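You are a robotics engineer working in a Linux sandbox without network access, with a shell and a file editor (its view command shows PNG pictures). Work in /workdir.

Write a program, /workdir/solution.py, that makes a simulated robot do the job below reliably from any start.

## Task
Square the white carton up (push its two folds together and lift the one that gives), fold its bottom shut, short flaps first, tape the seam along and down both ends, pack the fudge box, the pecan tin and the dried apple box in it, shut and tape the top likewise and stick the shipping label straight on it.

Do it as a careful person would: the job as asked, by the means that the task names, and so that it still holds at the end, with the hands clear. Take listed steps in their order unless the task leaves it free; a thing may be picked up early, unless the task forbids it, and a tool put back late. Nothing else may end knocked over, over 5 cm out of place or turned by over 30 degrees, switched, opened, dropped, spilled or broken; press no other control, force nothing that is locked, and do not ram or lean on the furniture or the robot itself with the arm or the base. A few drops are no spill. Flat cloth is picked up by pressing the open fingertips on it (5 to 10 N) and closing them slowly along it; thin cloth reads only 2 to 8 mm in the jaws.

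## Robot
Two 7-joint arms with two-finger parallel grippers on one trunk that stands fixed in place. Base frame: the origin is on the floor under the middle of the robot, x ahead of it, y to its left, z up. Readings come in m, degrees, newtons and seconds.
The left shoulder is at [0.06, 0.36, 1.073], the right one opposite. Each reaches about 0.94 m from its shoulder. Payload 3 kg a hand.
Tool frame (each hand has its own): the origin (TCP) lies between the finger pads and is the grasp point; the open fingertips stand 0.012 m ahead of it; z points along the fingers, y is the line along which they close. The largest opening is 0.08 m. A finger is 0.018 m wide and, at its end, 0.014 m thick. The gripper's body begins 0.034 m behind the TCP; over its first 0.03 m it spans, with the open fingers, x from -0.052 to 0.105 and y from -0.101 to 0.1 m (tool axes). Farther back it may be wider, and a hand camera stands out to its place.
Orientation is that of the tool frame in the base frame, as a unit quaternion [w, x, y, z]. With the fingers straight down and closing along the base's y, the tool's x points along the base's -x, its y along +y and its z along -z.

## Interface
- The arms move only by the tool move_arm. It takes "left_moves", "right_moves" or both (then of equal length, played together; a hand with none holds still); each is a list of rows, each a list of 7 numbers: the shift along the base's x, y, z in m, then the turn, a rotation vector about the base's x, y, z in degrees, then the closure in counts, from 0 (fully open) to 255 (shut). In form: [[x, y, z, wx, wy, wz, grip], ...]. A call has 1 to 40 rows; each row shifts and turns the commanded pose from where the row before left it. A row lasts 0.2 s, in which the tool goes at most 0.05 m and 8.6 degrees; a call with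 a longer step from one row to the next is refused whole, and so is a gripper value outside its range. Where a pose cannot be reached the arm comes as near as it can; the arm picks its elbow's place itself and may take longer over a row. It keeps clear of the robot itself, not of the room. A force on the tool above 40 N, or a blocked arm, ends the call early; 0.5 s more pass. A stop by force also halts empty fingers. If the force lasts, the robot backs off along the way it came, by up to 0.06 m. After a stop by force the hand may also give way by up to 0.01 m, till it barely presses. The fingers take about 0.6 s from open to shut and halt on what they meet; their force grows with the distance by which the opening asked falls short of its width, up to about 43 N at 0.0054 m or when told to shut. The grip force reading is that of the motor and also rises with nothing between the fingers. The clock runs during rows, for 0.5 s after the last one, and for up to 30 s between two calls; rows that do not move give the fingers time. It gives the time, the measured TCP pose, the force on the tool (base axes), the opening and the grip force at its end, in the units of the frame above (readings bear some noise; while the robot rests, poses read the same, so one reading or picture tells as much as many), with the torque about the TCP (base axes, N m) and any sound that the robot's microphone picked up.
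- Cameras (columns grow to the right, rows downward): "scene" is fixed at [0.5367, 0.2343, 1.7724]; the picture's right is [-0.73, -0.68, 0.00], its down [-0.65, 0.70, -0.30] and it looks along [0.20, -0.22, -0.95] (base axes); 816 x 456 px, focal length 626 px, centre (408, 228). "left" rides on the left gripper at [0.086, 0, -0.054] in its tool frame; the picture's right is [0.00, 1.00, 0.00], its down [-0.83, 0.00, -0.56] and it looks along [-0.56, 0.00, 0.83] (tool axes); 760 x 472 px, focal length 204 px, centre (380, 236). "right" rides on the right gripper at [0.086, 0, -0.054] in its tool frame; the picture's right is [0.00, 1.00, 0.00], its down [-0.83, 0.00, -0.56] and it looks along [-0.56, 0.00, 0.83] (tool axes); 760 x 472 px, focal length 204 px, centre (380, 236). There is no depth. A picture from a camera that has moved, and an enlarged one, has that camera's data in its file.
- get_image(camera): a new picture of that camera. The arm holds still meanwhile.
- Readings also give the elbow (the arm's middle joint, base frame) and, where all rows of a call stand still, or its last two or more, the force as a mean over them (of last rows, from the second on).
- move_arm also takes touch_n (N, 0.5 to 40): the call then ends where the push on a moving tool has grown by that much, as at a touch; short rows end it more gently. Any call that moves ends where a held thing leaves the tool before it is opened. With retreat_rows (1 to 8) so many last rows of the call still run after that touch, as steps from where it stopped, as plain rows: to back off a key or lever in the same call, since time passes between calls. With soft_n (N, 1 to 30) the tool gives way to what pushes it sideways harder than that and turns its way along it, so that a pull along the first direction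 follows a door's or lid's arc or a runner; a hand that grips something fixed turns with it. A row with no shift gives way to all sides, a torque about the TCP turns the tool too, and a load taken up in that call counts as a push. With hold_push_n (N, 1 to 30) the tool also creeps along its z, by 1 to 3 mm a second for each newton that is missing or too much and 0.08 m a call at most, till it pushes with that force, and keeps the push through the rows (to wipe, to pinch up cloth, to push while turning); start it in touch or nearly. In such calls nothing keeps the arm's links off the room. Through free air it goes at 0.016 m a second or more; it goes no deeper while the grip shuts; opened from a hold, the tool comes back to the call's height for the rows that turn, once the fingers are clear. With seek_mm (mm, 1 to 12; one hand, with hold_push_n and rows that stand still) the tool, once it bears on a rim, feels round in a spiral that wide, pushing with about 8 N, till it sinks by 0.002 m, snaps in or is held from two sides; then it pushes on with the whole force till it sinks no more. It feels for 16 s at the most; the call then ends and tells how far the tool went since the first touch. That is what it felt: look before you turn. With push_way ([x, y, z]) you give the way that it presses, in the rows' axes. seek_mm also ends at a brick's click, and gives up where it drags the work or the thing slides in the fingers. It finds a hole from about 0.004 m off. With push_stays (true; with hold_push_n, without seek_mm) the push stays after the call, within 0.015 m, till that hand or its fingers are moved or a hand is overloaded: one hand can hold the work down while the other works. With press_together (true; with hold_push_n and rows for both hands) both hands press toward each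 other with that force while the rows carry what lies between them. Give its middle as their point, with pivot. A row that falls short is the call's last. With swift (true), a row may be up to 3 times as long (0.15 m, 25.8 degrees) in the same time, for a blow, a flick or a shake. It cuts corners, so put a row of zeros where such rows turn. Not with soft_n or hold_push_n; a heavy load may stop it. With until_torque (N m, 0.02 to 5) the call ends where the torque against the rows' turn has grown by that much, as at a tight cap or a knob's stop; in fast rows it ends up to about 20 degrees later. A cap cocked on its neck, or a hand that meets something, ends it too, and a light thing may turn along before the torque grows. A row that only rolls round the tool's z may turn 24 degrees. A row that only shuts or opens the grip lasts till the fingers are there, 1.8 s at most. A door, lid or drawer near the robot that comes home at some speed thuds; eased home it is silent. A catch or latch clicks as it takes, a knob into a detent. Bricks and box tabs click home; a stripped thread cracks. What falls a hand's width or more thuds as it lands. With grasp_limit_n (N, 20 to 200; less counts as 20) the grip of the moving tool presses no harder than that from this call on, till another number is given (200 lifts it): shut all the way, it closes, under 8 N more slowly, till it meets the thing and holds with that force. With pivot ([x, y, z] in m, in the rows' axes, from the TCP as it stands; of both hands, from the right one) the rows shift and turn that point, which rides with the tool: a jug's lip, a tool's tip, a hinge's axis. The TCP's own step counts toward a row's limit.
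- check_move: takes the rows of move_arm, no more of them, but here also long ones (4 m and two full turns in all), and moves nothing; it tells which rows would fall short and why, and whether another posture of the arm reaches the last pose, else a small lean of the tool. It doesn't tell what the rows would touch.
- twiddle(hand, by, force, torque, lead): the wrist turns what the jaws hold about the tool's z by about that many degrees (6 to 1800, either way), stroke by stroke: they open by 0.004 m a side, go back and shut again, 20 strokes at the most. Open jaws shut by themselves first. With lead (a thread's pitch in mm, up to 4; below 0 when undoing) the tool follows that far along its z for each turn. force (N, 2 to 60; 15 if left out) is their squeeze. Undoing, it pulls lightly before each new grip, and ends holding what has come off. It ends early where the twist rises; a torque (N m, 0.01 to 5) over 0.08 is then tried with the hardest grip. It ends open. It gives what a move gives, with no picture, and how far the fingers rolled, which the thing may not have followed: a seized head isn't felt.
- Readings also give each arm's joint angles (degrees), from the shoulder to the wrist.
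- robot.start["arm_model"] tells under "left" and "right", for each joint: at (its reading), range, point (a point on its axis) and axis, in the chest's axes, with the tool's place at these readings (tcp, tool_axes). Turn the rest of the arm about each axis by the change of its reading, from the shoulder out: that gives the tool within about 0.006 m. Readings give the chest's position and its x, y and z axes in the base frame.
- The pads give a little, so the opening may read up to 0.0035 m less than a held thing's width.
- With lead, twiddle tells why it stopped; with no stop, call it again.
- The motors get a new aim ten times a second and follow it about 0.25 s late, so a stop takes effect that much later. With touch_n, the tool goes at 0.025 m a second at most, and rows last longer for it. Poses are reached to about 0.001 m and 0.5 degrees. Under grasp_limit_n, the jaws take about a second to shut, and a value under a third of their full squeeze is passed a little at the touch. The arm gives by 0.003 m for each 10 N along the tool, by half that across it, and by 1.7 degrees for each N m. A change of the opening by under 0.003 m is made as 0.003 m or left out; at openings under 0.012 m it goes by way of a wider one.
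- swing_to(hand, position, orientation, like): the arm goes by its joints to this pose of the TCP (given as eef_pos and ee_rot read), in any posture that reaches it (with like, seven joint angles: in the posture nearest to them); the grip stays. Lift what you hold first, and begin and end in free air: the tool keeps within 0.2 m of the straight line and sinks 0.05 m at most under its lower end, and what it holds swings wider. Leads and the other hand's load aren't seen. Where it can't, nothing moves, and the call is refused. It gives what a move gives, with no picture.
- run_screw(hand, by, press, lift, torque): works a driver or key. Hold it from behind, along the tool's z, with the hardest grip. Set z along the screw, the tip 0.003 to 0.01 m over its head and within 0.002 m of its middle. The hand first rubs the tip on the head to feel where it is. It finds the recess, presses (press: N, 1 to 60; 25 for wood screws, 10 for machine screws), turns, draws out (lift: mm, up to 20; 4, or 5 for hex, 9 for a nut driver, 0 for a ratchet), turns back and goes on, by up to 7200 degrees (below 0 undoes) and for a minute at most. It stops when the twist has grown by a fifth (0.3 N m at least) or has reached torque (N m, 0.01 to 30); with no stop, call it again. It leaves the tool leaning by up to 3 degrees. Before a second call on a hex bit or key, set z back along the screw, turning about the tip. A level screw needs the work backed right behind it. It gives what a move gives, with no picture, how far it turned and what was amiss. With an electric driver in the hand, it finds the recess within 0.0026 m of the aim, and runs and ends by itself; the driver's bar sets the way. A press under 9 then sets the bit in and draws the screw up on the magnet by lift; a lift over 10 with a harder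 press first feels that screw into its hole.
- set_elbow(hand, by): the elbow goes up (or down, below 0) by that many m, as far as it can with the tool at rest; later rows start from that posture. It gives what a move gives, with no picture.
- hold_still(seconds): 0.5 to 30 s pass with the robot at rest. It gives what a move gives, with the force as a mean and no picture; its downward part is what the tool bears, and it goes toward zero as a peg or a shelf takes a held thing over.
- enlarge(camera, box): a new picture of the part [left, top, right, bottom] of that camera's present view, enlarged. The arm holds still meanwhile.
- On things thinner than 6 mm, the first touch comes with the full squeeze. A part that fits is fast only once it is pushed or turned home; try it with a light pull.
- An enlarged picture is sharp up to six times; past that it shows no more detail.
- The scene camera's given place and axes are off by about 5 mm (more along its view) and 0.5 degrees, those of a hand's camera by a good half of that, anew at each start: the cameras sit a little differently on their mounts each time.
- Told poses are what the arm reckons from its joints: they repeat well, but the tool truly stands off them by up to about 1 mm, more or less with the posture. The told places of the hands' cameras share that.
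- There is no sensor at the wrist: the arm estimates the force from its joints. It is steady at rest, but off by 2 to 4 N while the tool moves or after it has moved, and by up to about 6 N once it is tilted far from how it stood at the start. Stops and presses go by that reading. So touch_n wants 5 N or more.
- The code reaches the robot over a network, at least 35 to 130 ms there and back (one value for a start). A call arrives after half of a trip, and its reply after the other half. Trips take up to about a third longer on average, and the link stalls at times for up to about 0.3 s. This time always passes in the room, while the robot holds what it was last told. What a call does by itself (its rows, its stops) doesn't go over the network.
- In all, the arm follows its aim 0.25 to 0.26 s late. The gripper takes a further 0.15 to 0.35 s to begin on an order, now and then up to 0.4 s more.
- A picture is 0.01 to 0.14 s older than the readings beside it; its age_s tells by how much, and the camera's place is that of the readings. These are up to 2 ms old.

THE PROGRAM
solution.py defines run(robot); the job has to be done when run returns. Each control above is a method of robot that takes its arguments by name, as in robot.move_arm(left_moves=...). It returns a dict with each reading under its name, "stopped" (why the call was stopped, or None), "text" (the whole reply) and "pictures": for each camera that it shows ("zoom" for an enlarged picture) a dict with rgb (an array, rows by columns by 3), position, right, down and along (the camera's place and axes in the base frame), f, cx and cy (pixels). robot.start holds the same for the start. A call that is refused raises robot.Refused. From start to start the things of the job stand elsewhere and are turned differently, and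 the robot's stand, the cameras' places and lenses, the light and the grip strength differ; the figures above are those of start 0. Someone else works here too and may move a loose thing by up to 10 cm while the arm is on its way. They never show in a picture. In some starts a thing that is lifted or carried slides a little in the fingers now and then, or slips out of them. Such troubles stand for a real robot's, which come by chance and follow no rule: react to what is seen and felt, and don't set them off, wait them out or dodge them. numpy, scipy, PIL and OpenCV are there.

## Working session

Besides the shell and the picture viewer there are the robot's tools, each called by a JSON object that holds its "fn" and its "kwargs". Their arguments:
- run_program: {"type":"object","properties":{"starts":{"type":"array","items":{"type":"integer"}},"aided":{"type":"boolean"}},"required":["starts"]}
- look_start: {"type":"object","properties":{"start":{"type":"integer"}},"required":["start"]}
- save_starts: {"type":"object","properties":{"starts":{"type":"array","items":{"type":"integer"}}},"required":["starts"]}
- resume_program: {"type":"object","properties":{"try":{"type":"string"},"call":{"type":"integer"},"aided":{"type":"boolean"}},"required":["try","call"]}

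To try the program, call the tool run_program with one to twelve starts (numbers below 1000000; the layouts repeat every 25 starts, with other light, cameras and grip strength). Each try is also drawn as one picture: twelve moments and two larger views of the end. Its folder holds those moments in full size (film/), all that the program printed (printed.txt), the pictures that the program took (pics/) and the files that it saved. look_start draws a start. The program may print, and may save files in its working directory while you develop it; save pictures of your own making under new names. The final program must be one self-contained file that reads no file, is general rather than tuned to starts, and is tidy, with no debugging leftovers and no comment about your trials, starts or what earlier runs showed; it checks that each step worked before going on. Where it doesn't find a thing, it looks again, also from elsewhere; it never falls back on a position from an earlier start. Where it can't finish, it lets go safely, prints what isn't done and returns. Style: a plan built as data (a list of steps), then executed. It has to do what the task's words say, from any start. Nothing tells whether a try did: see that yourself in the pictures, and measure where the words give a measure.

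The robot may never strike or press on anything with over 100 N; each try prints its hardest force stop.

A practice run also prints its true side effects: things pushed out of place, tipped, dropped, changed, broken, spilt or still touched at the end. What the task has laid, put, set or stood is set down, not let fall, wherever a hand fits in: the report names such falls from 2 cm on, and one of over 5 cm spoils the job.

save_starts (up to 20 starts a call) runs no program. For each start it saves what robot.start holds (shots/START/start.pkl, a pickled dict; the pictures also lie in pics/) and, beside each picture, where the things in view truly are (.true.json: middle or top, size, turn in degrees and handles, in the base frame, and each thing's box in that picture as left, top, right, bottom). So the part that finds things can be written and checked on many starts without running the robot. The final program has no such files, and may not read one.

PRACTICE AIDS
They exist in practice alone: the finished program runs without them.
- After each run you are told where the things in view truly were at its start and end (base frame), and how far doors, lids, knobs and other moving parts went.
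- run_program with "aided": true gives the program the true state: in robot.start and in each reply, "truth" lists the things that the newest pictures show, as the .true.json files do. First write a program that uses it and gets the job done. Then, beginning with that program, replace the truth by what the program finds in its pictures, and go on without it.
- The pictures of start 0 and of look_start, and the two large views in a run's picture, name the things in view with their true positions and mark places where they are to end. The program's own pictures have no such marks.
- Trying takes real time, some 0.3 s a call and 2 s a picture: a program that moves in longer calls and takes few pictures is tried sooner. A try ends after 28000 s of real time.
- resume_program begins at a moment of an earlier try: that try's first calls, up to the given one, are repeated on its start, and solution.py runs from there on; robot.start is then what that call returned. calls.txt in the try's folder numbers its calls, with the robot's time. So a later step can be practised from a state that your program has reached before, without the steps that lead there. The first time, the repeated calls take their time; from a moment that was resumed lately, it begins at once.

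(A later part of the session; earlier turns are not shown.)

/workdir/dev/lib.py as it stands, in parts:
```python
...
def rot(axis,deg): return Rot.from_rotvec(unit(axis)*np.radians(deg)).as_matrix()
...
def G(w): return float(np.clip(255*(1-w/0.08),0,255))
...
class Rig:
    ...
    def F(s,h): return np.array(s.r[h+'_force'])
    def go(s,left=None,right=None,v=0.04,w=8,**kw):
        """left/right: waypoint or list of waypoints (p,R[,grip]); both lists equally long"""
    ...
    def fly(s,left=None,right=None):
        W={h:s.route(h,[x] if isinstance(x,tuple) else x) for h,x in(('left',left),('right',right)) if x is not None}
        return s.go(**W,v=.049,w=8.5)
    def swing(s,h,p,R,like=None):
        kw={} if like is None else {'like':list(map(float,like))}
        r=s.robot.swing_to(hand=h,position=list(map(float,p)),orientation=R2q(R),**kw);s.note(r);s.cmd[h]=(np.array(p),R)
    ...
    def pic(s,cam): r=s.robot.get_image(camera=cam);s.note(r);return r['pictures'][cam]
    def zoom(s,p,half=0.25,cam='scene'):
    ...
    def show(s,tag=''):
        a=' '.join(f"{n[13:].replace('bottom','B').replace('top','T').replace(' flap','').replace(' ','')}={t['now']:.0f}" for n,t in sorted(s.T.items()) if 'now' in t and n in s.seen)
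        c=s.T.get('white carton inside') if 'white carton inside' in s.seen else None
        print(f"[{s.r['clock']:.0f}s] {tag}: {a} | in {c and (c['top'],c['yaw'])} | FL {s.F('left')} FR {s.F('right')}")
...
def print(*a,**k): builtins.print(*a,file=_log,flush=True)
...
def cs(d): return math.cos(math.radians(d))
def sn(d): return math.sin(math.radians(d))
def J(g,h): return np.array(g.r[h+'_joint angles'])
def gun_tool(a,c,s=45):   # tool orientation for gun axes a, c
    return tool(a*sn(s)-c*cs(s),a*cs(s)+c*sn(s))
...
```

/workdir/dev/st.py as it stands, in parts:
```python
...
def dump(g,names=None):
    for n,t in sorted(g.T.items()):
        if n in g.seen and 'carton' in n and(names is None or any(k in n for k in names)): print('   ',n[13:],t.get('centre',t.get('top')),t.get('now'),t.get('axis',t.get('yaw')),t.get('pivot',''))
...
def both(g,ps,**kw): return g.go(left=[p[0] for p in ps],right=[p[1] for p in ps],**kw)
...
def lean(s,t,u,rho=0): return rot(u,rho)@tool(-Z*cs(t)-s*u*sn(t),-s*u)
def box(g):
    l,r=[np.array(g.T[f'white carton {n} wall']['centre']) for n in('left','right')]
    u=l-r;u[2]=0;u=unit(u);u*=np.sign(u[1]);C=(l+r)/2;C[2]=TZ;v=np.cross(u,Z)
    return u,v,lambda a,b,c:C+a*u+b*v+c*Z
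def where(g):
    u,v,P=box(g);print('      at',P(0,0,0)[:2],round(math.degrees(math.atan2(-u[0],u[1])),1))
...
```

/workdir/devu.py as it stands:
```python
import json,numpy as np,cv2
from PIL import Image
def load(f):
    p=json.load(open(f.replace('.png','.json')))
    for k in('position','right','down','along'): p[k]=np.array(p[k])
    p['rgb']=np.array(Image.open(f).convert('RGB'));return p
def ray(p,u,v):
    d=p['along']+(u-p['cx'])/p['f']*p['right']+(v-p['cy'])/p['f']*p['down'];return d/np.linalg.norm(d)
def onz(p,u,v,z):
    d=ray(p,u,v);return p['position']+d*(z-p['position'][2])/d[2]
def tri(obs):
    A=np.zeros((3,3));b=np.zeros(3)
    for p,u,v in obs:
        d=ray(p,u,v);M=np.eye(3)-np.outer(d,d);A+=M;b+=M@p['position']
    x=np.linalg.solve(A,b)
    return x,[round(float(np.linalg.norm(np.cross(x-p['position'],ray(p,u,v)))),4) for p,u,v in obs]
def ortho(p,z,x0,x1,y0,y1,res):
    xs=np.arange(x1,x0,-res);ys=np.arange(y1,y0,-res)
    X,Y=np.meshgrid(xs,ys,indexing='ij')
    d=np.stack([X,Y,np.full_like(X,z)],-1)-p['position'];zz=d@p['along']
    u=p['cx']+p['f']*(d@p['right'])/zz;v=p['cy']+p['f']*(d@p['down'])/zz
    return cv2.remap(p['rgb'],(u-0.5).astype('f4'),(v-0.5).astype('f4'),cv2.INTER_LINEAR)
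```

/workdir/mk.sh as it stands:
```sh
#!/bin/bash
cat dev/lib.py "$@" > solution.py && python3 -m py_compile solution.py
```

```bash
cd /workdir && for r in 030 031 033 034 035 036; do echo "=== $r"; sed -n '/^def main/,$p' runs/${r}_start37/solution.py; cat runs/${r}_start37/log.txt | cut -c1-220; done
```

```text
=== 030
def main(robot):
    g=Rig(robot,(G(.03),G(.03)));u=rot(Z,1)@Y;v=np.cross(u,Z);C=np.array([.643,.177,TZ])+v*.044
    P=lambda a,b,c:C+a*u+b*v+c*Z
    g.go(right=(None,None,G(.06)));g.go(right=(g.cmd['right'][0]-Z*.006,None),v=.002)
    def tip(a,r,yaw,back=0):
        d=-v*cs(a)-u*sn(a);n=u*cs(a)-v*sn(a)
        return press(P(.11,-.0455,.095)+d*r+n*(.0035+back),n,rot(Z,yaw)@lean(1,72,u),0)
    g.go(left=[tipx(P(.14,0,.06),1,60,u),tip(0,.055,15,.03),tip(0,.055,15,.004)],v=.02);g.wait(.5);print(J(g,'left'));g.show('ready')
    last=0
    for a in(30,60,90,105,120,135):
        g.go(left=[tip(b,.055,max(15,(b-30)*.62)) for b in range(last,a+1,5)],v=.006);g.show(f'fold {a}');last=a;print('    ',g.T['white carton back wall']['centre'],g.T['white carton back wall']['axis'],J(g,'left'))
    g.zoom(P(0,0,.07),.3)
    g.go(left=[tip(b,.055,max(15,(b-30)*.62)) for b in range(last,29,-15)]+[tip(30,.055,15,back=.05)],v=.015);g.show('free')
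    g.go(right=[tipx(P(-.125,0,.17),-1,20,u),tipx(P(-.17,0,.2),-1,40,u)],v=.01);g.wait(1);g.zoom(P(0,0,.07),.3);g.show('right off');dump(g,['wall'])
[-48.9  37.   36.7 128.1  71.3  54.7  26.6]
[33s] ready: backB=0 backT=0 backwall=91 frontB=0 frontT=0 leftB=0 leftT=0 leftwall=89 rightB=0 rightT=-0 rightwall=89 | in None | FL [ 3.1 -0.6  0.1] FR [-0.8 -1.5 16.5]
[36s] fold 30: backB=0 backT=0 backwall=91 frontB=0 frontT=0 leftB=25 leftT=0 leftwall=89 rightB=0 rightT=-0 rightwall=89 | in None | FL [ 0.7  6.5 -0.5] FR [-3.3 -6.2 17.3]
     [0.687, 0.175, 0.895] [-1.0, -0.02, 0.0] [-47.9  38.1  39.7 128.6  74.4  51.1  25.6]
[37s] fold 60: backB=0 backT=0 backwall=91 frontB=0 frontT=0 leftB=57 leftT=0 leftwall=89 rightB=0 rightT=-0 rightwall=89 | in None | FL [0.3 5.  1. ] FR [-1.8 -5.4 17. ]
     [0.687, 0.175, 0.895] [-1.0, -0.02, 0.0] [-46.4  38.9  41.8 128.4  81.3  46.9  23.2]
[39s] fold 90: backB=0 backT=0 backwall=91 frontB=0 frontT=0 leftB=87 leftT=0 leftwall=89 rightB=0 rightT=-0 rightwall=89 | in None | FL [-1.4  3.  -0.3] FR [-2.2 -3.6 17.5]
     [0.688, 0.176, 0.895] [-1.0, -0.02, 0.0] [-45.6  40.   46.2 129.5 112.1  38.5   6.4]
[41s] fold 105: backB=0 backT=0 backwall=91 frontB=0 frontT=0 leftB=99 leftT=0 leftwall=89 rightB=0 rightT=-0 rightwall=89 | in None | FL [-2.5  3.2 -1.3] FR [-2.5 -4.7 17.6]
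     [0.689, 0.176, 0.895] [-1.0, -0.01, 0.0] [-44.1  40.6  46.6 128.6 128.2  37.5  -2.9]
[42s] fold 120: backB=-1 backT=0 backwall=93 frontB=0 frontT=0 leftB=106 leftT=0 leftwall=87 rightB=0 rightT=-0 rightwall=87 | in None | FL [-7.3  7.3  1.8] FR [ 2.4 -7.3 15.7]
     [0.693, 0.173, 0.896] [-1.0, 0.0, 0.0] [-42.2  40.7  45.3 128.3 140.7  39.8  -9. ]
[44s] fold 135: backB=-2 backT=0 backwall=93 frontB=0 frontT=0 leftB=106 leftT=0 leftwall=87 rightB=0 rightT=-0 rightwall=87 | in None | FL [-15.9   7.8   8.6] FR [ 7.7 -6.9 15. ]
     [0.697, 0.172, 0.897] [-1.0, 0.01, 0.0] [-40.6  40.5  44.5 128.1 150.2  41.7 -11.7]
[48s] free: backB=-1 backT=0 backwall=92 leftB=59 leftT=0 leftwall=88 rightB=0 rightT=-0 rightwall=88 | in None | FL [ 1.8 -1.8  0.6] FR [ 5.  -1.5 15.1]
[52s] right off: backB=-1 backT=0 backwall=93 leftB=58 leftT=0 leftwall=87 rightB=0 rightT=-0 rightwall=87 | in None | FL [ 1.6 -1.5  0.2] FR [ 0.7 -0.1 -1. ]
    back wall [0.689, 0.174, 0.895] 93.4 [-1.0, 0.02, 0.01] [0.687, 0.064, 0.894]
    left wall [0.691, 0.29, 0.819] 86.6 [-1.0, 0.02, 0.01] [0.691, 0.284, 0.894]
    right wall [0.687, 0.066, 0.819] 86.6 [-1.0, 0.02, 0.01] [0.687, 0.072, 0.744]
=== 031
def main(robot):
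    g=Rig(robot,(0,G(.03)));g.pic('scene');u,v,P=box(g)
    C1=P(-.06,-.01,0)
    at=turn(g,P(-.002,0,0),u,.0785,.1255,(-.02,.042),C1,t=84,r0=-90,w=.036)
    g.go(left=[tipx(P(.16,-.1,.14),1,65,u),tipx(P(.15,-.04,.15),1,80,u,-50),at(0,-.03)[0]],right=[tipx(P(-.16,0,.18),-1,50,u),tipx(P(-.15,0,.16),-1,84,u),at(0,-.03)[1]],v=.03,w=8)
    both(g,[at(0,-.002)],v=.01);d=.007
    both(g,[at(0,d)],v=.003);both(g,[at(0,d,.012)]+[at(r,d,.012) for r in range(5,91,5)],v=.012,w=5)
    both(g,[at(90,d,0.001),at(90,-.003,0.001)],v=.004);both(g,[at(90,-.03,0)],v=.02);g.show('released');where(g)
    u,v,P=box(g)
    def sf(s,a,r,t,back=0,w=.05):
        d=Z*cs(a)-s*u*sn(a);n=s*u*cs(a)+Z*sn(a)
        return press(P(s*.11,0,.173)+d*r+n*(.0035+back),n,lean(s,t,u),w)
    both(g,[[tipx(P(s*.15,0,.2),s,70,u) for s in(1,-1)],[sf(s,0,.045,65,.012) for s in(1,-1)]],v=.03)
    g.go(left=[sf(1,b,.035,65) for b in(30,50,60,70,80,90,100)],v=.006);g.show('left down');where(g)
    last=0
    for a,r,t in((30,.045,65),(60,.04,65),(90,.035,65),(108,.035,62)):
        g.go(right=[sf(-1,b,r,t) for b in np.linspace(last,a,5)[1:]],v=.006);g.show(f'fold {a}');last=a;where(g)
    g.zoom(P(0,0,.17),.25)
    both(g,[[sf(s,b,.03,60) for s in(1,-1)] for b in(90,60,30)]+[[tipx(P(s*.17,0,.28),s,60,u) for s in(1,-1)]],v=.02);g.show('free');where(g)
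    u,v,P=box(g)
    Rd=tool(-Z,-v)
    g.fly(right=[(P(-.1,-.035,.3),Rd,0),(P(0,-.035,.24),Rd,0)],left=tipx(P(.2,.1,.26),1,75,u,w=0))
    g.go(right=(P(0,-.035,.176+.010),Rd,0),v=.006);g.show('held');where(g);g.zoom(P(0,0,.17),.25)
    def lf(k,a,r=.055,back=0):
        d=Z*cs(a)-k*v*sn(a);n=k*v*cs(a)+Z*sn(a)
        return press(P(.095,k*.075,.1765)+d*r+n*(.0035+back),n,rot(u,-k*0)@rot(Z,-k*(90-a)*.25)@lean(1,66,u),0)
    g.go(left=[lf(1,0,back=.02),lf(1,0,back=.003)],v=.02);last=0
    for a in(15,30,60,90,100):
        g.go(left=[lf(1,b) for b in np.linspace(last,a,4)[1:]],v=.006);g.show(f'far {a}');last=a;where(g)
    g.zoom(P(0,0,.17),.25)
    g.go(right=(P(0,-.035,.3),Rd,0),v=.02);g.show('right up')
    g.go(left=[lf(1,b) for b in(70,40,20)],v=.02);g.show('left up');where(g);g.zoom(P(0,0,.17),.25)
[66s] released: backB=-1 backT=-0 backwall=94 leftB=58 leftT=0 leftwall=86 rightB=0 rightT=-0 rightwall=86 | in ([0.679, 0.125, 0.911], -91.0) | FL [ 2.8 -2.1  0.2] FR [ 1.4 -0.5 -2.4]
      at [0.6795 0.1205] -0.8
[72s] left down: backB=-1 backT=0 backwall=93 leftB=93 leftT=0 leftwall=87 rightB=0 rightT=-0 rightwall=87 | in ([0.679, 0.113, 0.911], -90.0) | FL [ 3.6 -2.9 10.3] FR [ 0.8 -1.  -2.6]
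      at [0.679 0.11 ] -0.0
[74s] fold 30: backB=-1 backT=0 backwall=93 leftB=96 leftT=0 leftwall=87 rightB=22 rightT=-0 rightwall=87 | in ([0.682, 0.128, 0.916], -88.0) | FL [3.3 3.9 7.7] FR [ 1.  -9.  -1.1]
      at [0.682  0.1225] 1.5
[76s] fold 60: backB=-1 backT=0 backwall=93 leftB=95 leftT=0 leftwall=87 rightB=42 rightT=-0 rightwall=87 | in ([0.682, 0.132, 0.911], -88.0) | FL [3.3 7.4 4.6] FR [ -1.  -13.1   0.8]
      at [0.6825 0.129 ] 1.8
[77s] fold 90: backB=-1 backT=-0 backwall=93 leftB=95 leftT=0 leftwall=87 rightB=83 rightT=-0 rightwall=87 | in ([0.682, 0.128, 0.911], -88.0) | FL [3.1 2.  5.1] FR [ 1.6 -1.7  4.1]
      at [0.682 0.125] 1.5
[78s] fold 108: backB=-1 backT=-0 backwall=93 leftB=95 leftT=0 leftwall=87 rightB=103 rightT=-0 rightwall=87 | in ([0.681, 0.127, 0.911], -88.0) | FL [3.5 0.6 4.8] FR [1.5 0.5 3.6]
      at [0.682 0.124] 1.5
[81s] free: backB=-1 backT=-0 backwall=93 frontB=-1 frontT=1 leftB=62 leftT=0 leftwall=87 rightB=52 rightT=-0 rightwall=87 | in ([0.682, 0.127, 0.911], -88.0) | FL [ 2.3 -4.   0.6] FR [ 0.5 -0.2 -2. ]
      at [0.6815 0.123 ] 1.8
[87s] held: backB=-2 backT=1 backwall=93 frontB=-2 frontT=0 leftB=89 leftT=0 leftwall=87 rightB=89 rightT=-0 rightwall=87 | in ([0.683, 0.111, 0.911], -88.0) | FL [ 3.  -1.7  0.1] FR [-1.6 -0.8  3.9]
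      at [0.683 0.108] 2.0
[91s] far 15: backB=-2 backT=1 backwall=93 frontB=-2 frontT=-0 leftB=90 leftT=0 leftwall=87 rightB=90 rightT=-0 rightwall=87 | in ([0.683, 0.11, 0.911], -88.0) | FL [ 2.7 -3.8  1. ] FR [-1.9 -1.4  3.9]
      at [0.683 0.107] 2.0
[92s] far 30: backB=-2 backT=1 backwall=93 frontB=-2 frontT=0 leftB=90 leftT=0 leftwall=87 rightB=90 rightT=-0 rightwall=87 | in ([0.683, 0.11, 0.911], -88.0) | FL [ 3.2 -2.3  1.5] FR [-1.7 -1.4  3.6]
      at [0.683 0.107] 2.0
[94s] far 60: backB=-2 backT=1 backwall=93 frontB=-2 frontT=0 leftB=90 leftT=0 leftwall=87 rightB=90 rightT=-0 rightwall=87 | in ([0.683, 0.11, 0.911], -88.0) | FL [ 2.2 -1.2  1.7] FR [-1.8 -0.8  3.2]
      at [0.683 0.107] 2.0
[96s] far 90: backB=-2 backT=1 backwall=93 frontB=-2 frontT=0 leftB=90 leftT=0 leftwall=87 rightB=90 rightT=-0 rightwall=87 | in ([0.683, 0.11, 0.911], -88.0) | FL [ 2.1 -2.   1.9] FR [-1.8 -0.5  3.6]
      at [0.683 0.107] 2.0
[97s] far 100: backB=-2 backT=1 backwall=93 frontB=-2 frontT=0 leftB=90 leftT=0 leftwall=87 rightB=90 rightT=-0 rightwall=87 | in ([0.683, 0.11, 0.911], -88.0) | FL [ 2.3 -2.7  0.9] FR [-1.7 -1.   3.7]
      at [0.683 0.107] 2.0
[99s] right up: backB=-2 backT=1 backwall=93 frontB=-2 frontT=0 leftB=67 leftT=0 leftwall=87 rightB=52 rightT=-0 rightwall=87 | in ([0.682, 0.11, 0.911], -88.0) | FL [ 2.3 -2.5  1. ] FR [-1.1  0.1 -0.4]
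[100s] left up: backB=-2 backT=1 backwall=93 frontB=-2 frontT=0 leftB=67 leftT=0 leftwall=87 rightB=52 rightT=-0 rightwall=87 | in ([0.682, 0.11, 0.911], -88.0) | FL [ 2.1 -2.6  1.8] FR [-1.7 -0.9 -0.8]
      at [0.683 0.106] 2.0
=== 033
def main(robot):
    g=Rig(robot,(G(.036),G(.036)));g.pic('scene');short(g,.176);long(g,.176)
[71s] left down: backB=-1 backwall=93 frontB=-1 frontT=0 leftB=110 leftT=0 leftwall=87 rightB=1 rightT=-0 rightwall=87 | in ([0.677, 0.122, 0.917], -91.0) | FL [ 2.7 -4.2  9.5] FR [ 0.9 -1.3 -2.4]
      at [0.677  0.1165] -1.0
[76s] right down: backB=-0 backwall=93 frontB=-1 frontT=1 leftB=107 leftT=-0 leftwall=87 rightB=108 rightT=0 rightwall=87 | in ([0.681, 0.13, 0.911], -88.0) | FL [ 3.  -0.2  4.4] FR [0.9 1.6 7. ]
      at [0.6815 0.127 ] 1.8
[ -8.   39.6  35.3  77.9 -14.   85.4  29.1]
[84s] left holds: backB=-1 backT=-0 backwall=93 frontB=-1 frontT=1 leftB=91 leftwall=87 rightB=108 rightT=0 rightwall=87 | in ([0.681, 0.121, 0.911], -88.0) | FL [1.5 0.2 4.8] FR [-0.2  0.9  1.3]
      at [0.681 0.118] 2.0
[89s] near pinched: backB=-1 backT=0 backwall=93 frontB=-0 leftB=91 leftT=-0 leftwall=87 rightB=91 rightT=0 rightwall=87 | in None | FL [ 1.5 -0.2  5.5] FR [ 1.8 -0.1 -2.5]
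0.0034 36.1 [-32.5  50.9  62.7 112.7  70.2  42.1  40.7]
      at [0.681 0.118] 2.0
[92s] near 40: backB=-1 backT=0 backwall=93 frontB=39 leftB=92 leftT=-0 leftwall=87 rightB=91 rightT=0 rightwall=87 | in None | FL [ 2.1 -0.5  5. ] FR [ 1.6 -2.2 -0.9]
      at [0.681 0.118] 2.0
[93s] left up: backB=-1 backT=-0 backwall=93 frontB=39 leftB=88 leftT=-0 leftwall=87 rightB=83 rightT=0 rightwall=87 | in None | FL [1.  0.4 0.6] FR [ 2.2 -0.8  0.1]
[95s] near 75: backB=-1 backT=2 backwall=92 frontB=69 leftB=89 leftT=-0 leftwall=88 rightB=88 rightT=0 rightwall=88 | in None | FL [1.3 0.  1.3] FR [ 0.5 -1.6  9.6]
      at [0.6845 0.118 ] 1.8
[102s] far pinched: backB=-0 backT=3 backwall=92 frontB=69 leftB=89 leftT=-0 leftwall=88 rightB=88 rightT=0 rightwall=88 | in None | FL [ 4.3 -0.7  1. ] FR [ 0.3 -2.2  9.6]
0.0034 [-36.4  54.5  44.1  87.4  55.5  68.6  55.7]
      at [0.6845 0.1185] 1.8
[106s] far 75: backB=70 backT=2 backwall=92 frontB=69 leftB=89 leftT=-0 leftwall=88 rightB=89 rightT=0 rightwall=88 | in None | FL [ 6.4 -0.8  5.6] FR [-0.6 -1.8  9. ]
      at [0.684  0.1185] 2.1
[110s] free: backB=34 backT=1 backwall=92 frontB=40 leftB=88 leftT=-0 leftwall=88 rightB=88 rightT=0 rightwall=88 | in ([0.684, 0.121, 0.911], -88.0) | FL [ 4.6 -2.7  0.6] FR [ 1.8 -1.2 -1.8]
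      at [0.684 0.118] 1.5
[115s] right holds: backB=84 backT=15 backwall=93 frontB=60 leftB=89 leftT=-0 leftwall=87 rightB=90 rightT=0 rightwall=87 | in ([0.716, 0.122, 0.91], -88.0) | FL [ 4.7 -0.7  0. ] FR [-0.3 -1.  15.9]
      at [0.716 0.119] 2.6
=== 034
def main(robot):
    g=Rig(robot,(G(.03),G(.03)));g.pic('scene');H=.176
    hold(g,H);u,v,P=box(g);g.zoom(P(0,0,H),.25)
    g.go(left=tipx(P(.2,.05,H+.13),1,50,u,w=.08))
    take_gun(g)
    g.fly(left=[gunp(P(.25,-.02,H+.1),u,10),gunp(P(0,0,H+.06),u,10)]);print(J(g,'left'));g.zoom(P(0,0,H),.25);g.pic('left');g.show('ready');where(g);print(g.T['blue tape gun'],g.pose('left'))
[120s] holds: backB=90 backT=0 backwall=93 frontB=90 leftB=90 leftT=-0 leftwall=87 rightB=90 rightT=0 rightwall=87 | in ([0.675, 0.121, 0.911], -89.0) | FL [ 4.3 -1.7  0. ] FR [ 1.8 -1.3  7.9]
      at [0.6755 0.118 ] 0.8
{'name': 'blue tape gun', 'centre': [0.921, 0.409, 0.769], 'size': [0.307, 0.125, 0.058], 'yaw': -44.0, 'tilt': 0, 'foot_top_z': [0.74, 0.798], 'handles': [[0.842, 0.462, 0.769]]}
[-6.1 50.1 -8.1 81.2 57.  41.2 83.6]
0.0221 36.0
{'name': 'blue tape gun', 'centre': [0.927, 0.404, 1.072], 'size': [0.307, 0.125, 0.058], 'yaw': -44.0, 'tilt': 6, 'foot_top_z': [1.028, 1.116], 'handles': [[0.848, 0.456, 1.063]]} [0.8672 0.4377 1.067 ]
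[-70.8 -14.6  87.2 125.  -18.3   1.1  47.7]
[144s] ready: backB=90 backT=2 backwall=93 frontB=90 leftB=90 leftwall=87 rightB=90 rightT=0 rightwall=87 | in ([0.677, 0.121, 0.911], -89.0) | FL [2.  9.6 1. ] FR [ 2.3 -4.7  6.2]
      at [0.6775 0.118 ] 0.8
{'name': 'blue tape gun', 'centre': [0.674, 0.093, 1.118], 'size': [0.307, 0.125, 0.058], 'yaw': -119.0, 'tilt': 85, 'foot_top_z': [0.954, 1.281], 'handles': [[0.683, 0.126, 1.206]]} (array([0.6771, 0.1219, 1.1804]), arr
       [-0.1446,  0.9858, -0.086 ],
       [-0.8134, -0.1679, -0.557 ]]))
=== 035
def main(robot):
    g=Rig(robot,(255,G(.018)));g.pic('scene');H=.176;u,v,P=box(g)
    gp=lambda a,z,lam:gunp(P(a,0,H+z),u,lam,s=29.5,a0=.027)
    g.fly(left=[gp(.25,.1,25),gp(.04,.05,25)]);print(J(g,'left'));g.wait(.5);F0=g.F('left');g.pic('left');print(g.T['blue tape gun'],g.pose('left')[0],F0)
    z=.022
    while z>0:
        z-=.002;g.go(left=gp(.04,z,25),v=.002);f=g.F('left')-F0
        if f[2]>10: break
    print(z,f,repr(g.r['text'].split('clock')[0]));g.wait(1)
    g.go(left=gp(.095,z,25),v=.005);print(' rolled',g.F('left')-F0,g.r['text'].split('clock')[0]);where(g)
    g.zoom(P(.05,0,H),.15,'right');g.zoom(P(0,0,H),.25)
    g.go(left=gp(.11,z+.03,25),v=.005);print(' lift',g.F('left')-F0,g.r['text'].split('clock')[0]);where(g)
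    g.zoom(P(.05,0,H),.15,'right');g.zoom(P(0,0,H),.25);print([t for t in g.T.values() if 'tape' in t['name']])
[  19.8    2.7   -3.2  106.4  160.3   -8.2 -130.8]
{'name': 'blue tape gun', 'centre': [0.679, 0.171, 1.117], 'size': [0.307, 0.125, 0.058], 'yaw': -92.0, 'tilt': 89, 'foot_top_z': [0.951, 1.283], 'handles': [[0.68, 0.227, 1.194]]} [0.6769 0.2146 1.1693] [ 2.4  2.6 -6.1]
0.009999999999999993 [ 0.2  2.6 12.3] ''
 rolled [ 0.4 -1.2 10.7] 
      at [0.676 0.118] 0.5
 lift [ 0.8 -1.5 -0.8] 
      at [0.676 0.118] 0.5
[{'name': 'blue tape gun', 'centre': [0.679, 0.24, 1.106], 'size': [0.307, 0.125, 0.058], 'yaw': -92.0, 'tilt': 89, 'foot_top_z': [0.94, 1.272], 'handles': [[0.68, 0.296, 1.183]]}]
=== 036
def main(robot):
    g=Rig(robot,(255,G(.018)));g.pic('scene');H=.176;u,v,P=box(g)
    gp=lambda a,z,lam:gunp(P(a,0,H+z),u,lam,s=29.5,a0=.027)
    F0=np.array([2.4,2.6,-6.1])
    def sh(t): print(t,(g.F('left')-F0).round(1),g.F('right'),g.r['left_wrist_torque'],repr(g.r['text'].split('clock')[0]),g.r.get('left_gripper_width'));where(g)
    g.go(left=[gp(.095,.02,25),gp(.095,.012,25),gp(.108,.012,40)],v=.005,w=4);sh('edge')
    g.go(left=[gp(.1105+.012*sn(k),.012*cs(k),40+k*20/90) for k in range(0,91,15)],v=.005,w=4);sh('corner');print(J(g,'left'))
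    g.go(left=gp(.1225,-.02,60),v=.005);sh('wall 20');g.zoom(P(.11,0,H),.12)
    g.go(left=gp(.1225,-.045,60),v=.005);sh('wall 45');g.zoom(P(.11,0,H),.12)
    for lam in(50,42,35,28):
        # pivot about the blade once it is on the wall
        o=max(0,.0288*sn(47-lam+0)) if lam<47 else 0
        g.go(left=gp(.1225+o*.7,-.045,lam),v=.005,w=3);sh(f'lam {lam}')
    g.go(left=gp(.17,-.045,28),v=.005);sh('away');g.zoom(P(.13,0,H),.12)
    g.go(left=gp(.25,.03,28),v=.02);sh('away');g.zoom(P(.13,0,H),.2)
    p,R=g.cmd['right'];g.go(right=(p+Z*.05,R),v=.005);g.wait(3);g.pic('scene');g.show('released');g.zoom(P(0,0,H),.2)
    g.go(left=gp(.3,.15,10),v=.03)
    g.fly(right=view(P(.02,-.2,H+.12),P(.05,0,H)));g.zoom(P(0,0,H),.2,'right')
edge [ 0.7 -0.5  5.7] [1.2 0.  6.4] [-0.28, 0.23, -0.6] '' 0.0218
      at [0.6765 0.118 ] 0.8
corner [0.6 1.2 0.6] [ 1.3 -0.2  7.1] [0.27, 0.08, -0.85] '' 0.0221
      at [0.676 0.117] 1.0
[ 37.7   5.8 -48.2 131.4 125.1  45.2 -78.1]
wall 20 [0.1 1.5 1.2] [ 0.4 -1.1  7.9] [0.43, 0.14, -0.78] '' 0.0221
      at [0.676  0.1165] 1.0
wall 45 [0.4 1.6 1.9] [ 0.7 -0.8  6.7] [0.51, 0.2, -0.81] '' 0.0221
      at [0.6755 0.117 ] 1.3
lam 50 [1.1 1.4 0.8] [ 1.3 -0.4  7.3] [0.24, 0.05, -0.94] '' 0.0221
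      at [0.675  0.1165] 1.5
lam 42 [1.4 2.6 2.3] [1.2 0.  7.4] [0.45, 0.03, -0.94] '' 0.0221
      at [0.675  0.1165] 1.5
lam 35 [0.7 3.3 1.3] [1.2 0.  7.4] [0.19, 0.35, -1.06] '' 0.0221
      at [0.675  0.1165] 1.5
lam 28 [1.7 2.9 2.1] [ 1.2 -0.1  7.3] [0.37, 0.31, -0.79] '' 0.0221
      at [0.675 0.116] 1.5
away [ 0.8 -0.2  1.3] [ 1.3 -0.2  7.3] [0.0, 0.06, -0.82] '' 0.0221
      at [0.675  0.1165] 1.5
away [-0.4  0.1  1.1] [ 1.3 -0.7  7.6] [-0.05, -0.06, -0.86] '' 0.0221
      at [0.675  0.1165] 1.5
[190s] released: backB=90 backT=1 backwall=93 frontB=90 leftB=90 leftT=-0 leftwall=87 rightB=90 rightwall=87 | in ([0.675, 0.12, 0.911], -88.0) | FL [ 2.   3.  -5.1] FR [ 0.7  0.1 -3. ]
  route doubtful right [0.5343 0.1455 0.9535] 0.033 [111.  97. -79.  83. 162. -23. 116.]
  off right [ 0.0681 -0.0529  0.01  ] [-17.2059  16.4897  32.8515] [104.1  56.4 -68.8 113.4 163.5  35.4  56. ] ''
```

View /workdir/start0/pics/000_scene.png

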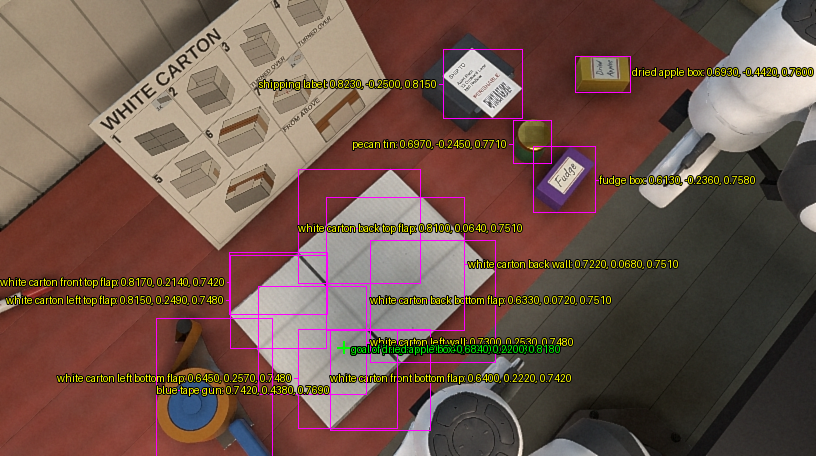

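```bash
cd /workdir && cat lay.py; ls v; cat shots/0/pics/000_scene.true.json | python3 -c "
import json,sys
for t in json.load(sys.stdin)['things']: print(t)"; cat runs/043_start4/printed.txt; ls runs/036_start37 runs/036_start37/pics
```

```text
from devu import *
import pickle
tiles=[]
for s in range(25):
    T={}
    for c in ['scene','left','right']:
        for t in json.load(open(f'shots/{s}/pics/000_{c}.true.json'))['things']: T[t['name']]=t
    d=pickle.load(open(f'shots/{s}/start.pkl','rb'))
    res=0.0033;x0,x1,y0,y1=0.35,1.2,-0.55,0.80
    im=ortho(d['pictures']['scene'],0.75,x0,x1,y0,y1,res)
    def px(p): return (int((y1-p[1])/res),int((x1-p[0])/res))
    def rect(c,sz,yaw,col):
        a=np.radians(yaw);e=np.array([np.cos(a),np.sin(a)]);f=np.array([-e[1],e[0]])
        cv2.polylines(im,[np.array([px(np.array(c[:2])+e*sz[0]/2*i+f*sz[1]/2*j) for i,j in((1,1),(1,-1),(-1,-1),(-1,1))])],True,col,1)
    for n,t in T.items():
        if 'size' in t and 'centre' in t and 'carton' not in n: rect(t['centre'],t['size'],t['yaw'],(0,255,255))
    t=T['white carton inside'];a=np.radians(t['yaw']);e=np.array([np.cos(a),np.sin(a)]);f=np.array([-e[1],e[0]])
    rect(np.array(t['top'][:2])+e*0.075+f*0.044,(0.37,0.25),t['yaw'],(0,255,0))
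    for y in(.36,-.36): cv2.circle(im,px((0.06,y)),int(.79/res),(255,255,0),1)
    cv2.putText(im,str(s),(3,14),0,0.5,(255,255,255),1)
    tiles.append(im)
tiles+= [np.zeros_like(im)]*3
Image.fromarray(np.vstack([np.hstack(tiles[i:i+4]) for i in range(0,28,4)])).save('v/a.png')
a.png
geo.py
h.py
k1.py
k2.py
m0.png
m12.png
m18.png
m20.png
m6.png
{'name': 'fudge box', 'centre': [0.613, -0.236, 0.758], 'size': [0.1, 0.052, 0.036], 'yaw': -86.0, 'tilt': 0, 'foot_top_z': [0.74, 0.776], 'box': [533, 146, 595, 212]}
{'name': 'white carton inside', 'top': [0.684, 0.22, 0.818], 'size': [0.208, 0.138], 'yaw': -93.0}
{'name': 'pecan tin', 'centre': [0.697, -0.245, 0.771], 'size': [0.056, 0.056, 0.062], 'yaw': 3.0, 'tilt': 0, 'foot_top_z': [0.74, 0.802], 'box': [513, 120, 551, 163]}
{'name': 'dried apple box', 'centre': [0.693, -0.442, 0.76], 'size': [0.05, 0.085, 0.04], 'yaw': -48.0, 'tilt': 0, 'foot_top_z': [0.74, 0.78], 'box': [575, 56, 630, 92]}
{'name': 'shipping label', 'centre': [0.823, -0.25, 0.815], 'size': [0.076, 0.114, 0.0], 'yaw': -90.0, 'tilt': 0, 'foot_top_z': [0.814, 0.816], 'box': [443, 49, 522, 118]}
{'name': 'white carton front bottom flap', 'centre': [0.64, 0.222, 0.742], 'handles': [[0.611, 0.259, 0.742]], 'moves': 'turns', 'axis': [0.05, 1.0, 0.0], 'pivot': [0.678, 0.22, 0.742], 'now': 0.0, 'shut_open': [90.0, 0.0], 'box': [330, 329, 430, 430]}
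{'name': 'white carton left bottom flap', 'centre': [0.645, 0.257, 0.748], 'handles': [[0.614, 0.234, 0.749]], 'moves': 'turns', 'axis': [-0.04, -1.0, 0.03], 'pivot': [0.683, 0.255, 0.748], 'now': 0.0, 'shut_open': [90.0, 0.0], 'box': [298, 329, 397, 428]}
{'name': 'white carton back bottom flap', 'centre': [0.633, 0.072, 0.751], 'handles': [[0.602, 0.038, 0.751]], 'moves': 'turns', 'axis': [-0.05, -1.0, 0.0], 'pivot': [0.671, 0.071, 0.751], 'now': 0.0, 'shut_open': [90.0, 0.0], 'box': [370, 240, 495, 362]}
{'name': 'white carton right bottom flap', 'centre': [0.635, 0.037, 0.744], 'handles': [[0.607, 0.062, 0.744]], 'moves': 'turns', 'axis': [0.04, 1.0, -0.03], 'pivot': [0.673, 0.035, 0.744], 'now': -0.0, 'shut_open': [90.0, 0.0]}
{'name': 'white carton left wall', 'centre': [0.73, 0.253, 0.748], 'moves': 'turns', 'axis': [-1.0, 0.05, 0.0], 'pivot': [0.727, 0.178, 0.749], 'now': 2.0, 'shut_open': [90.0, 0.0], 'box': [258, 286, 366, 394]}
{'name': 'white carton back wall', 'centre': [0.722, 0.068, 0.751], 'moves': 'turns', 'axis': [-1.0, 0.05, 0.0], 'pivot': [0.717, -0.042, 0.749], 'now': 178.0, 'shut_open': [90.0, 0.0], 'box': [326, 197, 464, 330]}
{'name': 'white carton right wall', 'centre': [0.72, 0.033, 0.744], 'moves': 'turns', 'axis': [-1.0, 0.05, 0.0], 'pivot': [0.723, 0.108, 0.743], 'now': 2.0, 'shut_open': [90.0, 0.0]}
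{'name': 'white carton left top flap', 'centre': [0.815, 0.249, 0.748], 'handles': [[0.845, 0.248, 0.748]], 'moves': 'turns', 'axis': [0.04, 1.0, -0.03], 'pivot': [0.777, 0.251, 0.748], 'now': 0.0, 'shut_open': [90.0, 0.0], 'box': [230, 255, 326, 348]}
{'name': 'white carton front top flap', 'centre': [0.817, 0.214, 0.742], 'handles': [[0.847, 0.213, 0.742]], 'moves': 'turns', 'axis': [-0.05, -1.0, 0.0], 'pivot': [0.779, 0.216, 0.742], 'now': 0.0, 'shut_open': [90.0, 0.0], 'box': [229, 252, 327, 314]}
{'name': 'blue tape gun', 'centre': [0.742, 0.438, 0.769], 'size': [0.307, 0.125, 0.058], 'yaw': -5.0, 'tilt': 0, 'foot_top_z': [0.74, 0.798], 'handles': [[0.648, 0.428, 0.769]], 'box': [156, 318, 272, 456]}
{'name': 'white carton back top flap', 'centre': [0.81, 0.064, 0.751], 'handles': [[0.84, 0.063, 0.751]], 'moves': 'turns', 'axis': [0.05, 1.0, 0.0], 'pivot': [0.772, 0.066, 0.751], 'now': 0.0, 'shut_open': [90.0, 0.0], 'box': [298, 169, 420, 283]}
runs/036_start37:
calls.txt
film.png
log.txt
printed.txt
solution.pyls: cannot access 'runs/036_start37/pics': No such file or directory
```

```bash
cd /workdir && python3 - < lay.py && python3 -c "
from PIL import Image
print(Image.open('v/a.png').size)"
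```

```text
(1640, 1806)
```

View /workdir/v/a.png

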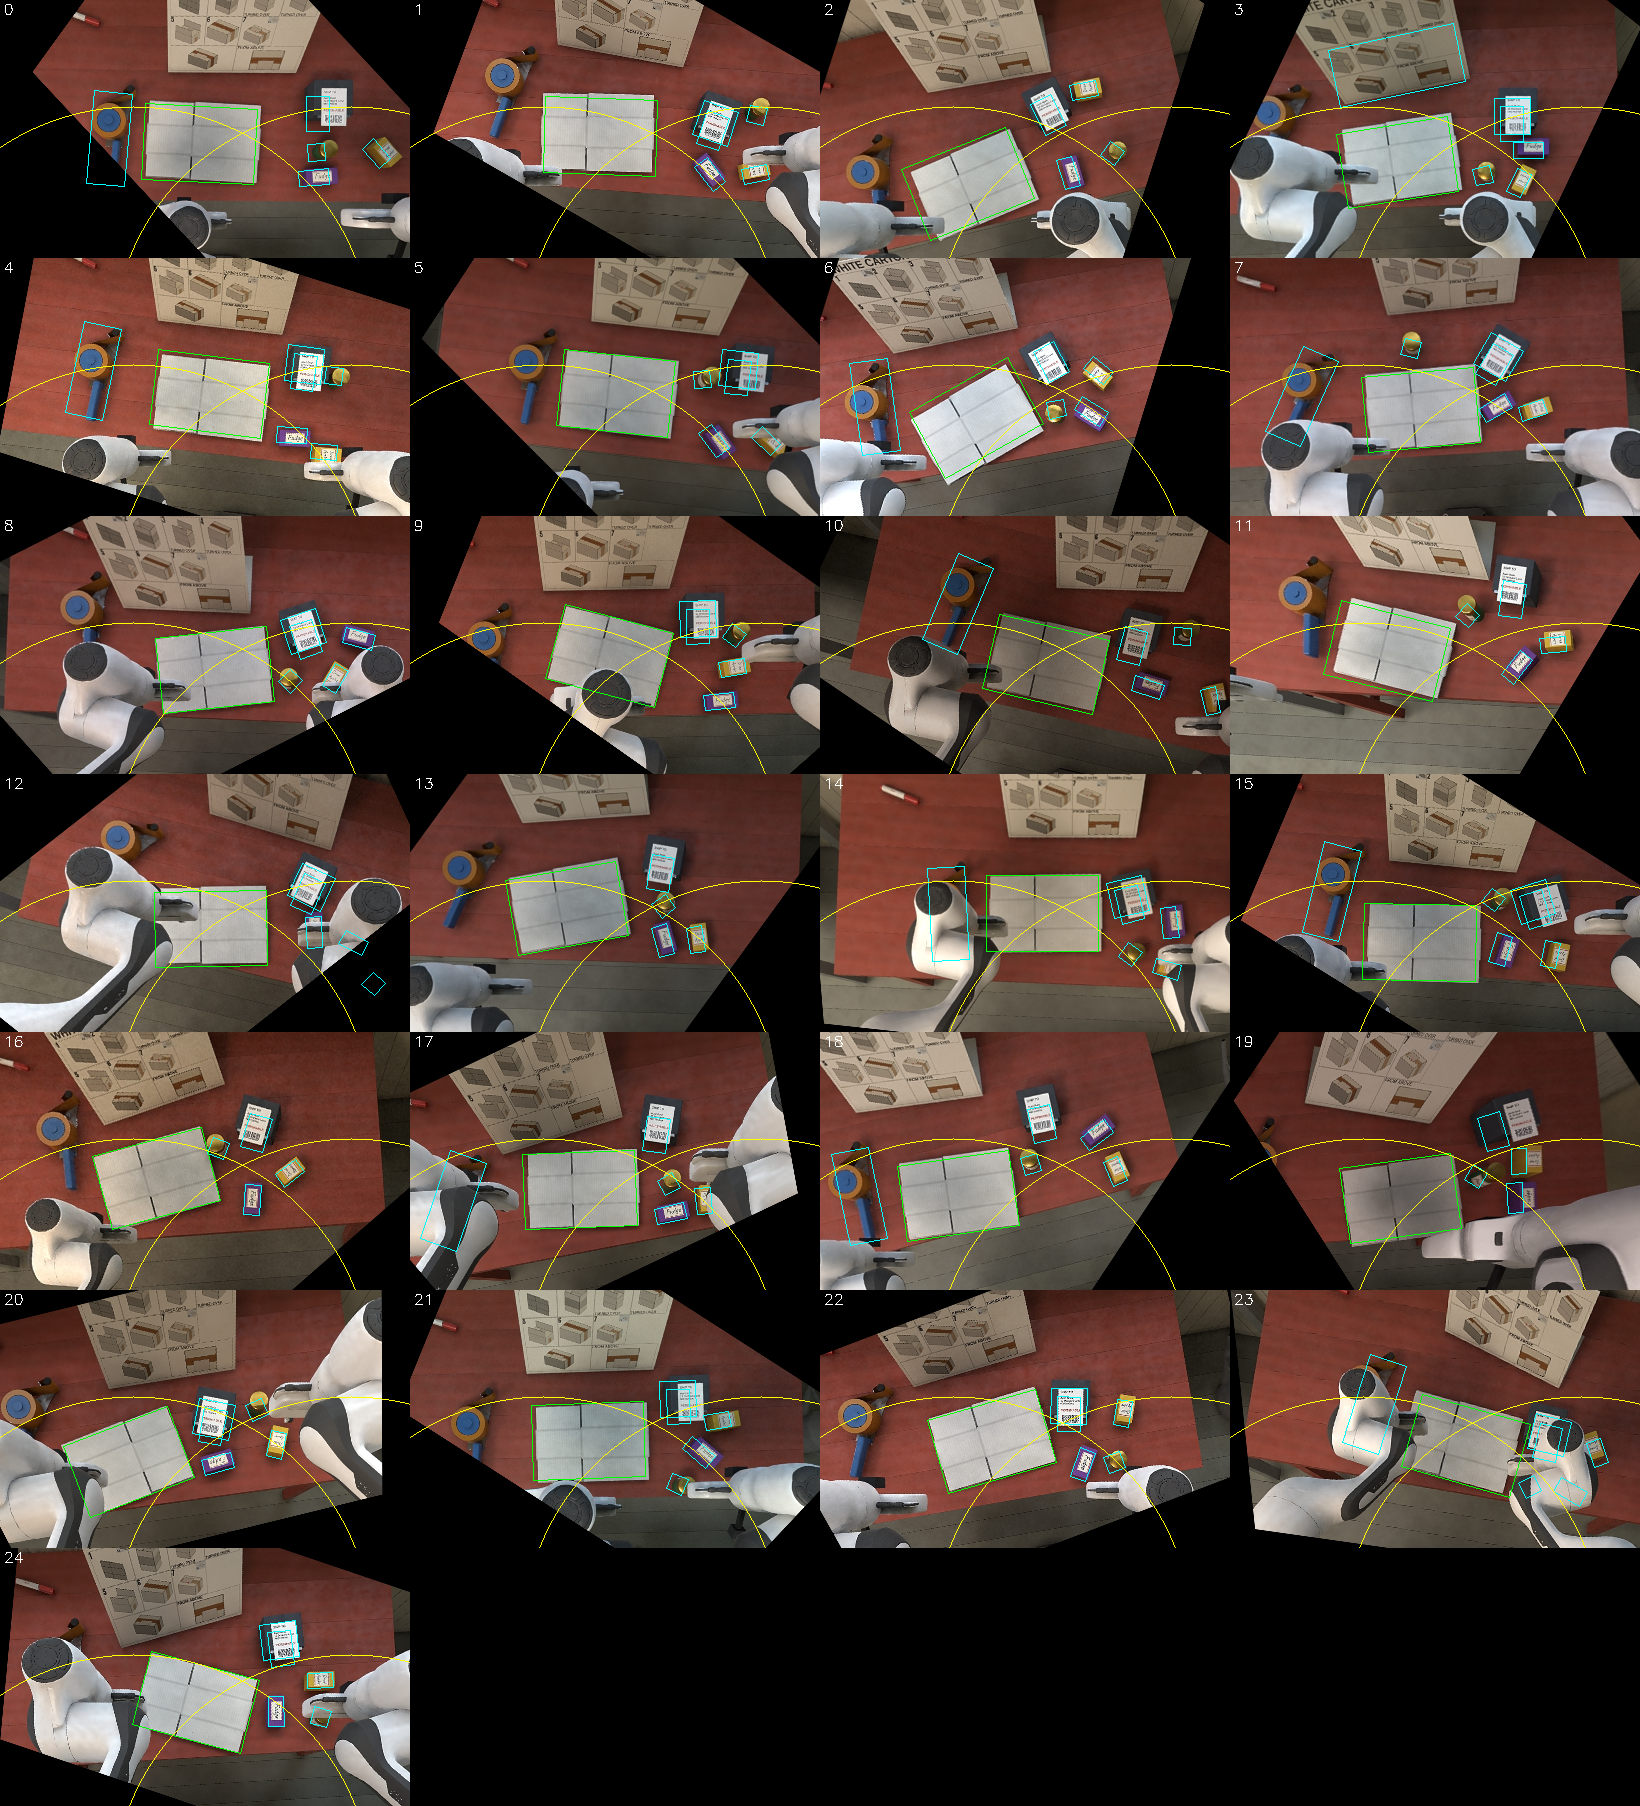

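```bash
cd /workdir
tail -8 runs/036_start37/calls.txt | cut -c1-150
cat > dev/e1.py <<'E'
TIPS=np.array([[x,y*k,z] for x in(-.009,.009) for k in(1,-1) for y,z in((.014,.0115),(.014,-.008))])
def spin(g,H,C,yaw):
    RL=lean(1,25,Y);RR=rot(Z,-30)@lean(-1,35,Y)
    def at(a,half,off,back=0,up=0):
        o=[]
        for s,R in((1,RL),(-1,RR)):
            n=s*rot(Z,a)@X;t=np.cross(Z,n);T=TIPS@R.T;m=T.mean(0)
            o.append((C+n*(half+back-(T@n).min())+t*(off-m@t)+Z*(H-.022+up-T[:,2].min()),R,255))
        return o
    for half,off in((.0785,.085),(.1135,.052)):
        p=at(yaw,half,off,.015,.06);g.fly(left=p[0],right=p[1]);print(J(g,'left'),J(g,'right'))
        both(g,[at(yaw,half,off,.015)],v=.02)
        both(g,[at(yaw+a,half,off) for a in range(0,91,5)],v=.012);print(J(g,'left'),J(g,'right'),g.F('left'),g.F('right'))
        both(g,[at(yaw+90,half,off,.012),at(yaw+90,half,off,.015,.06)],v=.02);g.pic('scene');g.show('spun');where(g)
def grip_end(p,s,u,r,t,w):
    R=rot(u,r)@lean(s,t,u);e=.009*np.sign(90-t);x0=rot(u,r)@Z
    return (p+x0*e-R@np.array([e,0,.0115]),R,G(w))
def flip(g,H,C1):
    u,v,P=box(g);w=.05;C0=P(0,0,0)
    def at(rho,d,z): 
        c=C0+(C1-C0)*rho/180
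        return [grip_end(c+Z*z+s*u*(.1135-d),s,u,rho-180,90+25*cs(rho),w) for s in(1,-1)]
    z0=.098;z1=H+.0035-z0
    p=at(180,-.06,.22);g.fly(left=p[0],right=p[1])
    both(g,[at(r,-.06,.22) for r in range(172,-1,-8)]+[at(0,-.02,z0)],v=.03,w=8.5);print(J(g,'left'),J(g,'right'))
    both(g,[at(0,0,z0),at(0,.006,z0)],v=.004);g.show('squeezed');g.zoom(P(0,0,.1),.3)
    both(g,[at(0,.006,.17)],v=.02);g.show('lifted')
    both(g,[at(r,.006,.17+.03*sn(r)) for r in range(6,91,6)],v=.02,w=7);g.show('half');g.zoom(P(0,0,.1),.3);print(J(g,'left'),J(g,'right'))
    both(g,[at(r,.006,.17+.03*sn(r)) for r in range(96,181,6)]+[at(180,.006,z1+.015)],v=.02,w=7);g.show('over');dump(g,['wall'])
    both(g,[at(180,.006,z1)],v=.004);g.show('down');dump(g,['wall'])
    both(g,[at(180,-.003,z1)],v=.004);both(g,[at(180,-.04,z1+.05)],v=.02);g.show('released');where(g);g.zoom(P(0,0,.1),.3);dump(g)
def main(robot):
    g=Rig(robot,(255,G(.018)));g.pic('scene');H=.176;u,v,P=box(g);where(g)
    a=rot(Z,-44)@X;Hn=np.array([.842,.462,.767])+a*.027;R=gun_tool(a,Z,29.5)
    g.swing('left',Hn+Z*.3,R,like=[-6,50,-8,81,57,41,83]);g.go(left=(Hn+Z*.02,R));g.go(left=(Hn+Z*.002,R),v=.004);print(g.F('left'))
    g.go(left=(None,None,G(.06)));g.go(left=[(Hn-R[:,2]*.08,R),(Hn+Z*.25-a*.1,R)]);g.pic('left');print(g.T['blue tape gun'])
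    spin(g,H,P(0,0,0),0)
    flip(g,H,P(0,0,0))
E
./mk.sh dev/st.py dev/e1.py
```

```text
113 186.8 s move_arm
114 190.4 s hold_still
115 190.4 s get_image
116 190.5 s enlarge
117 192.1 s move_arm
118 197.3 s move_arm
119 197.3 s get_image
120 197.4 s enlarge
```

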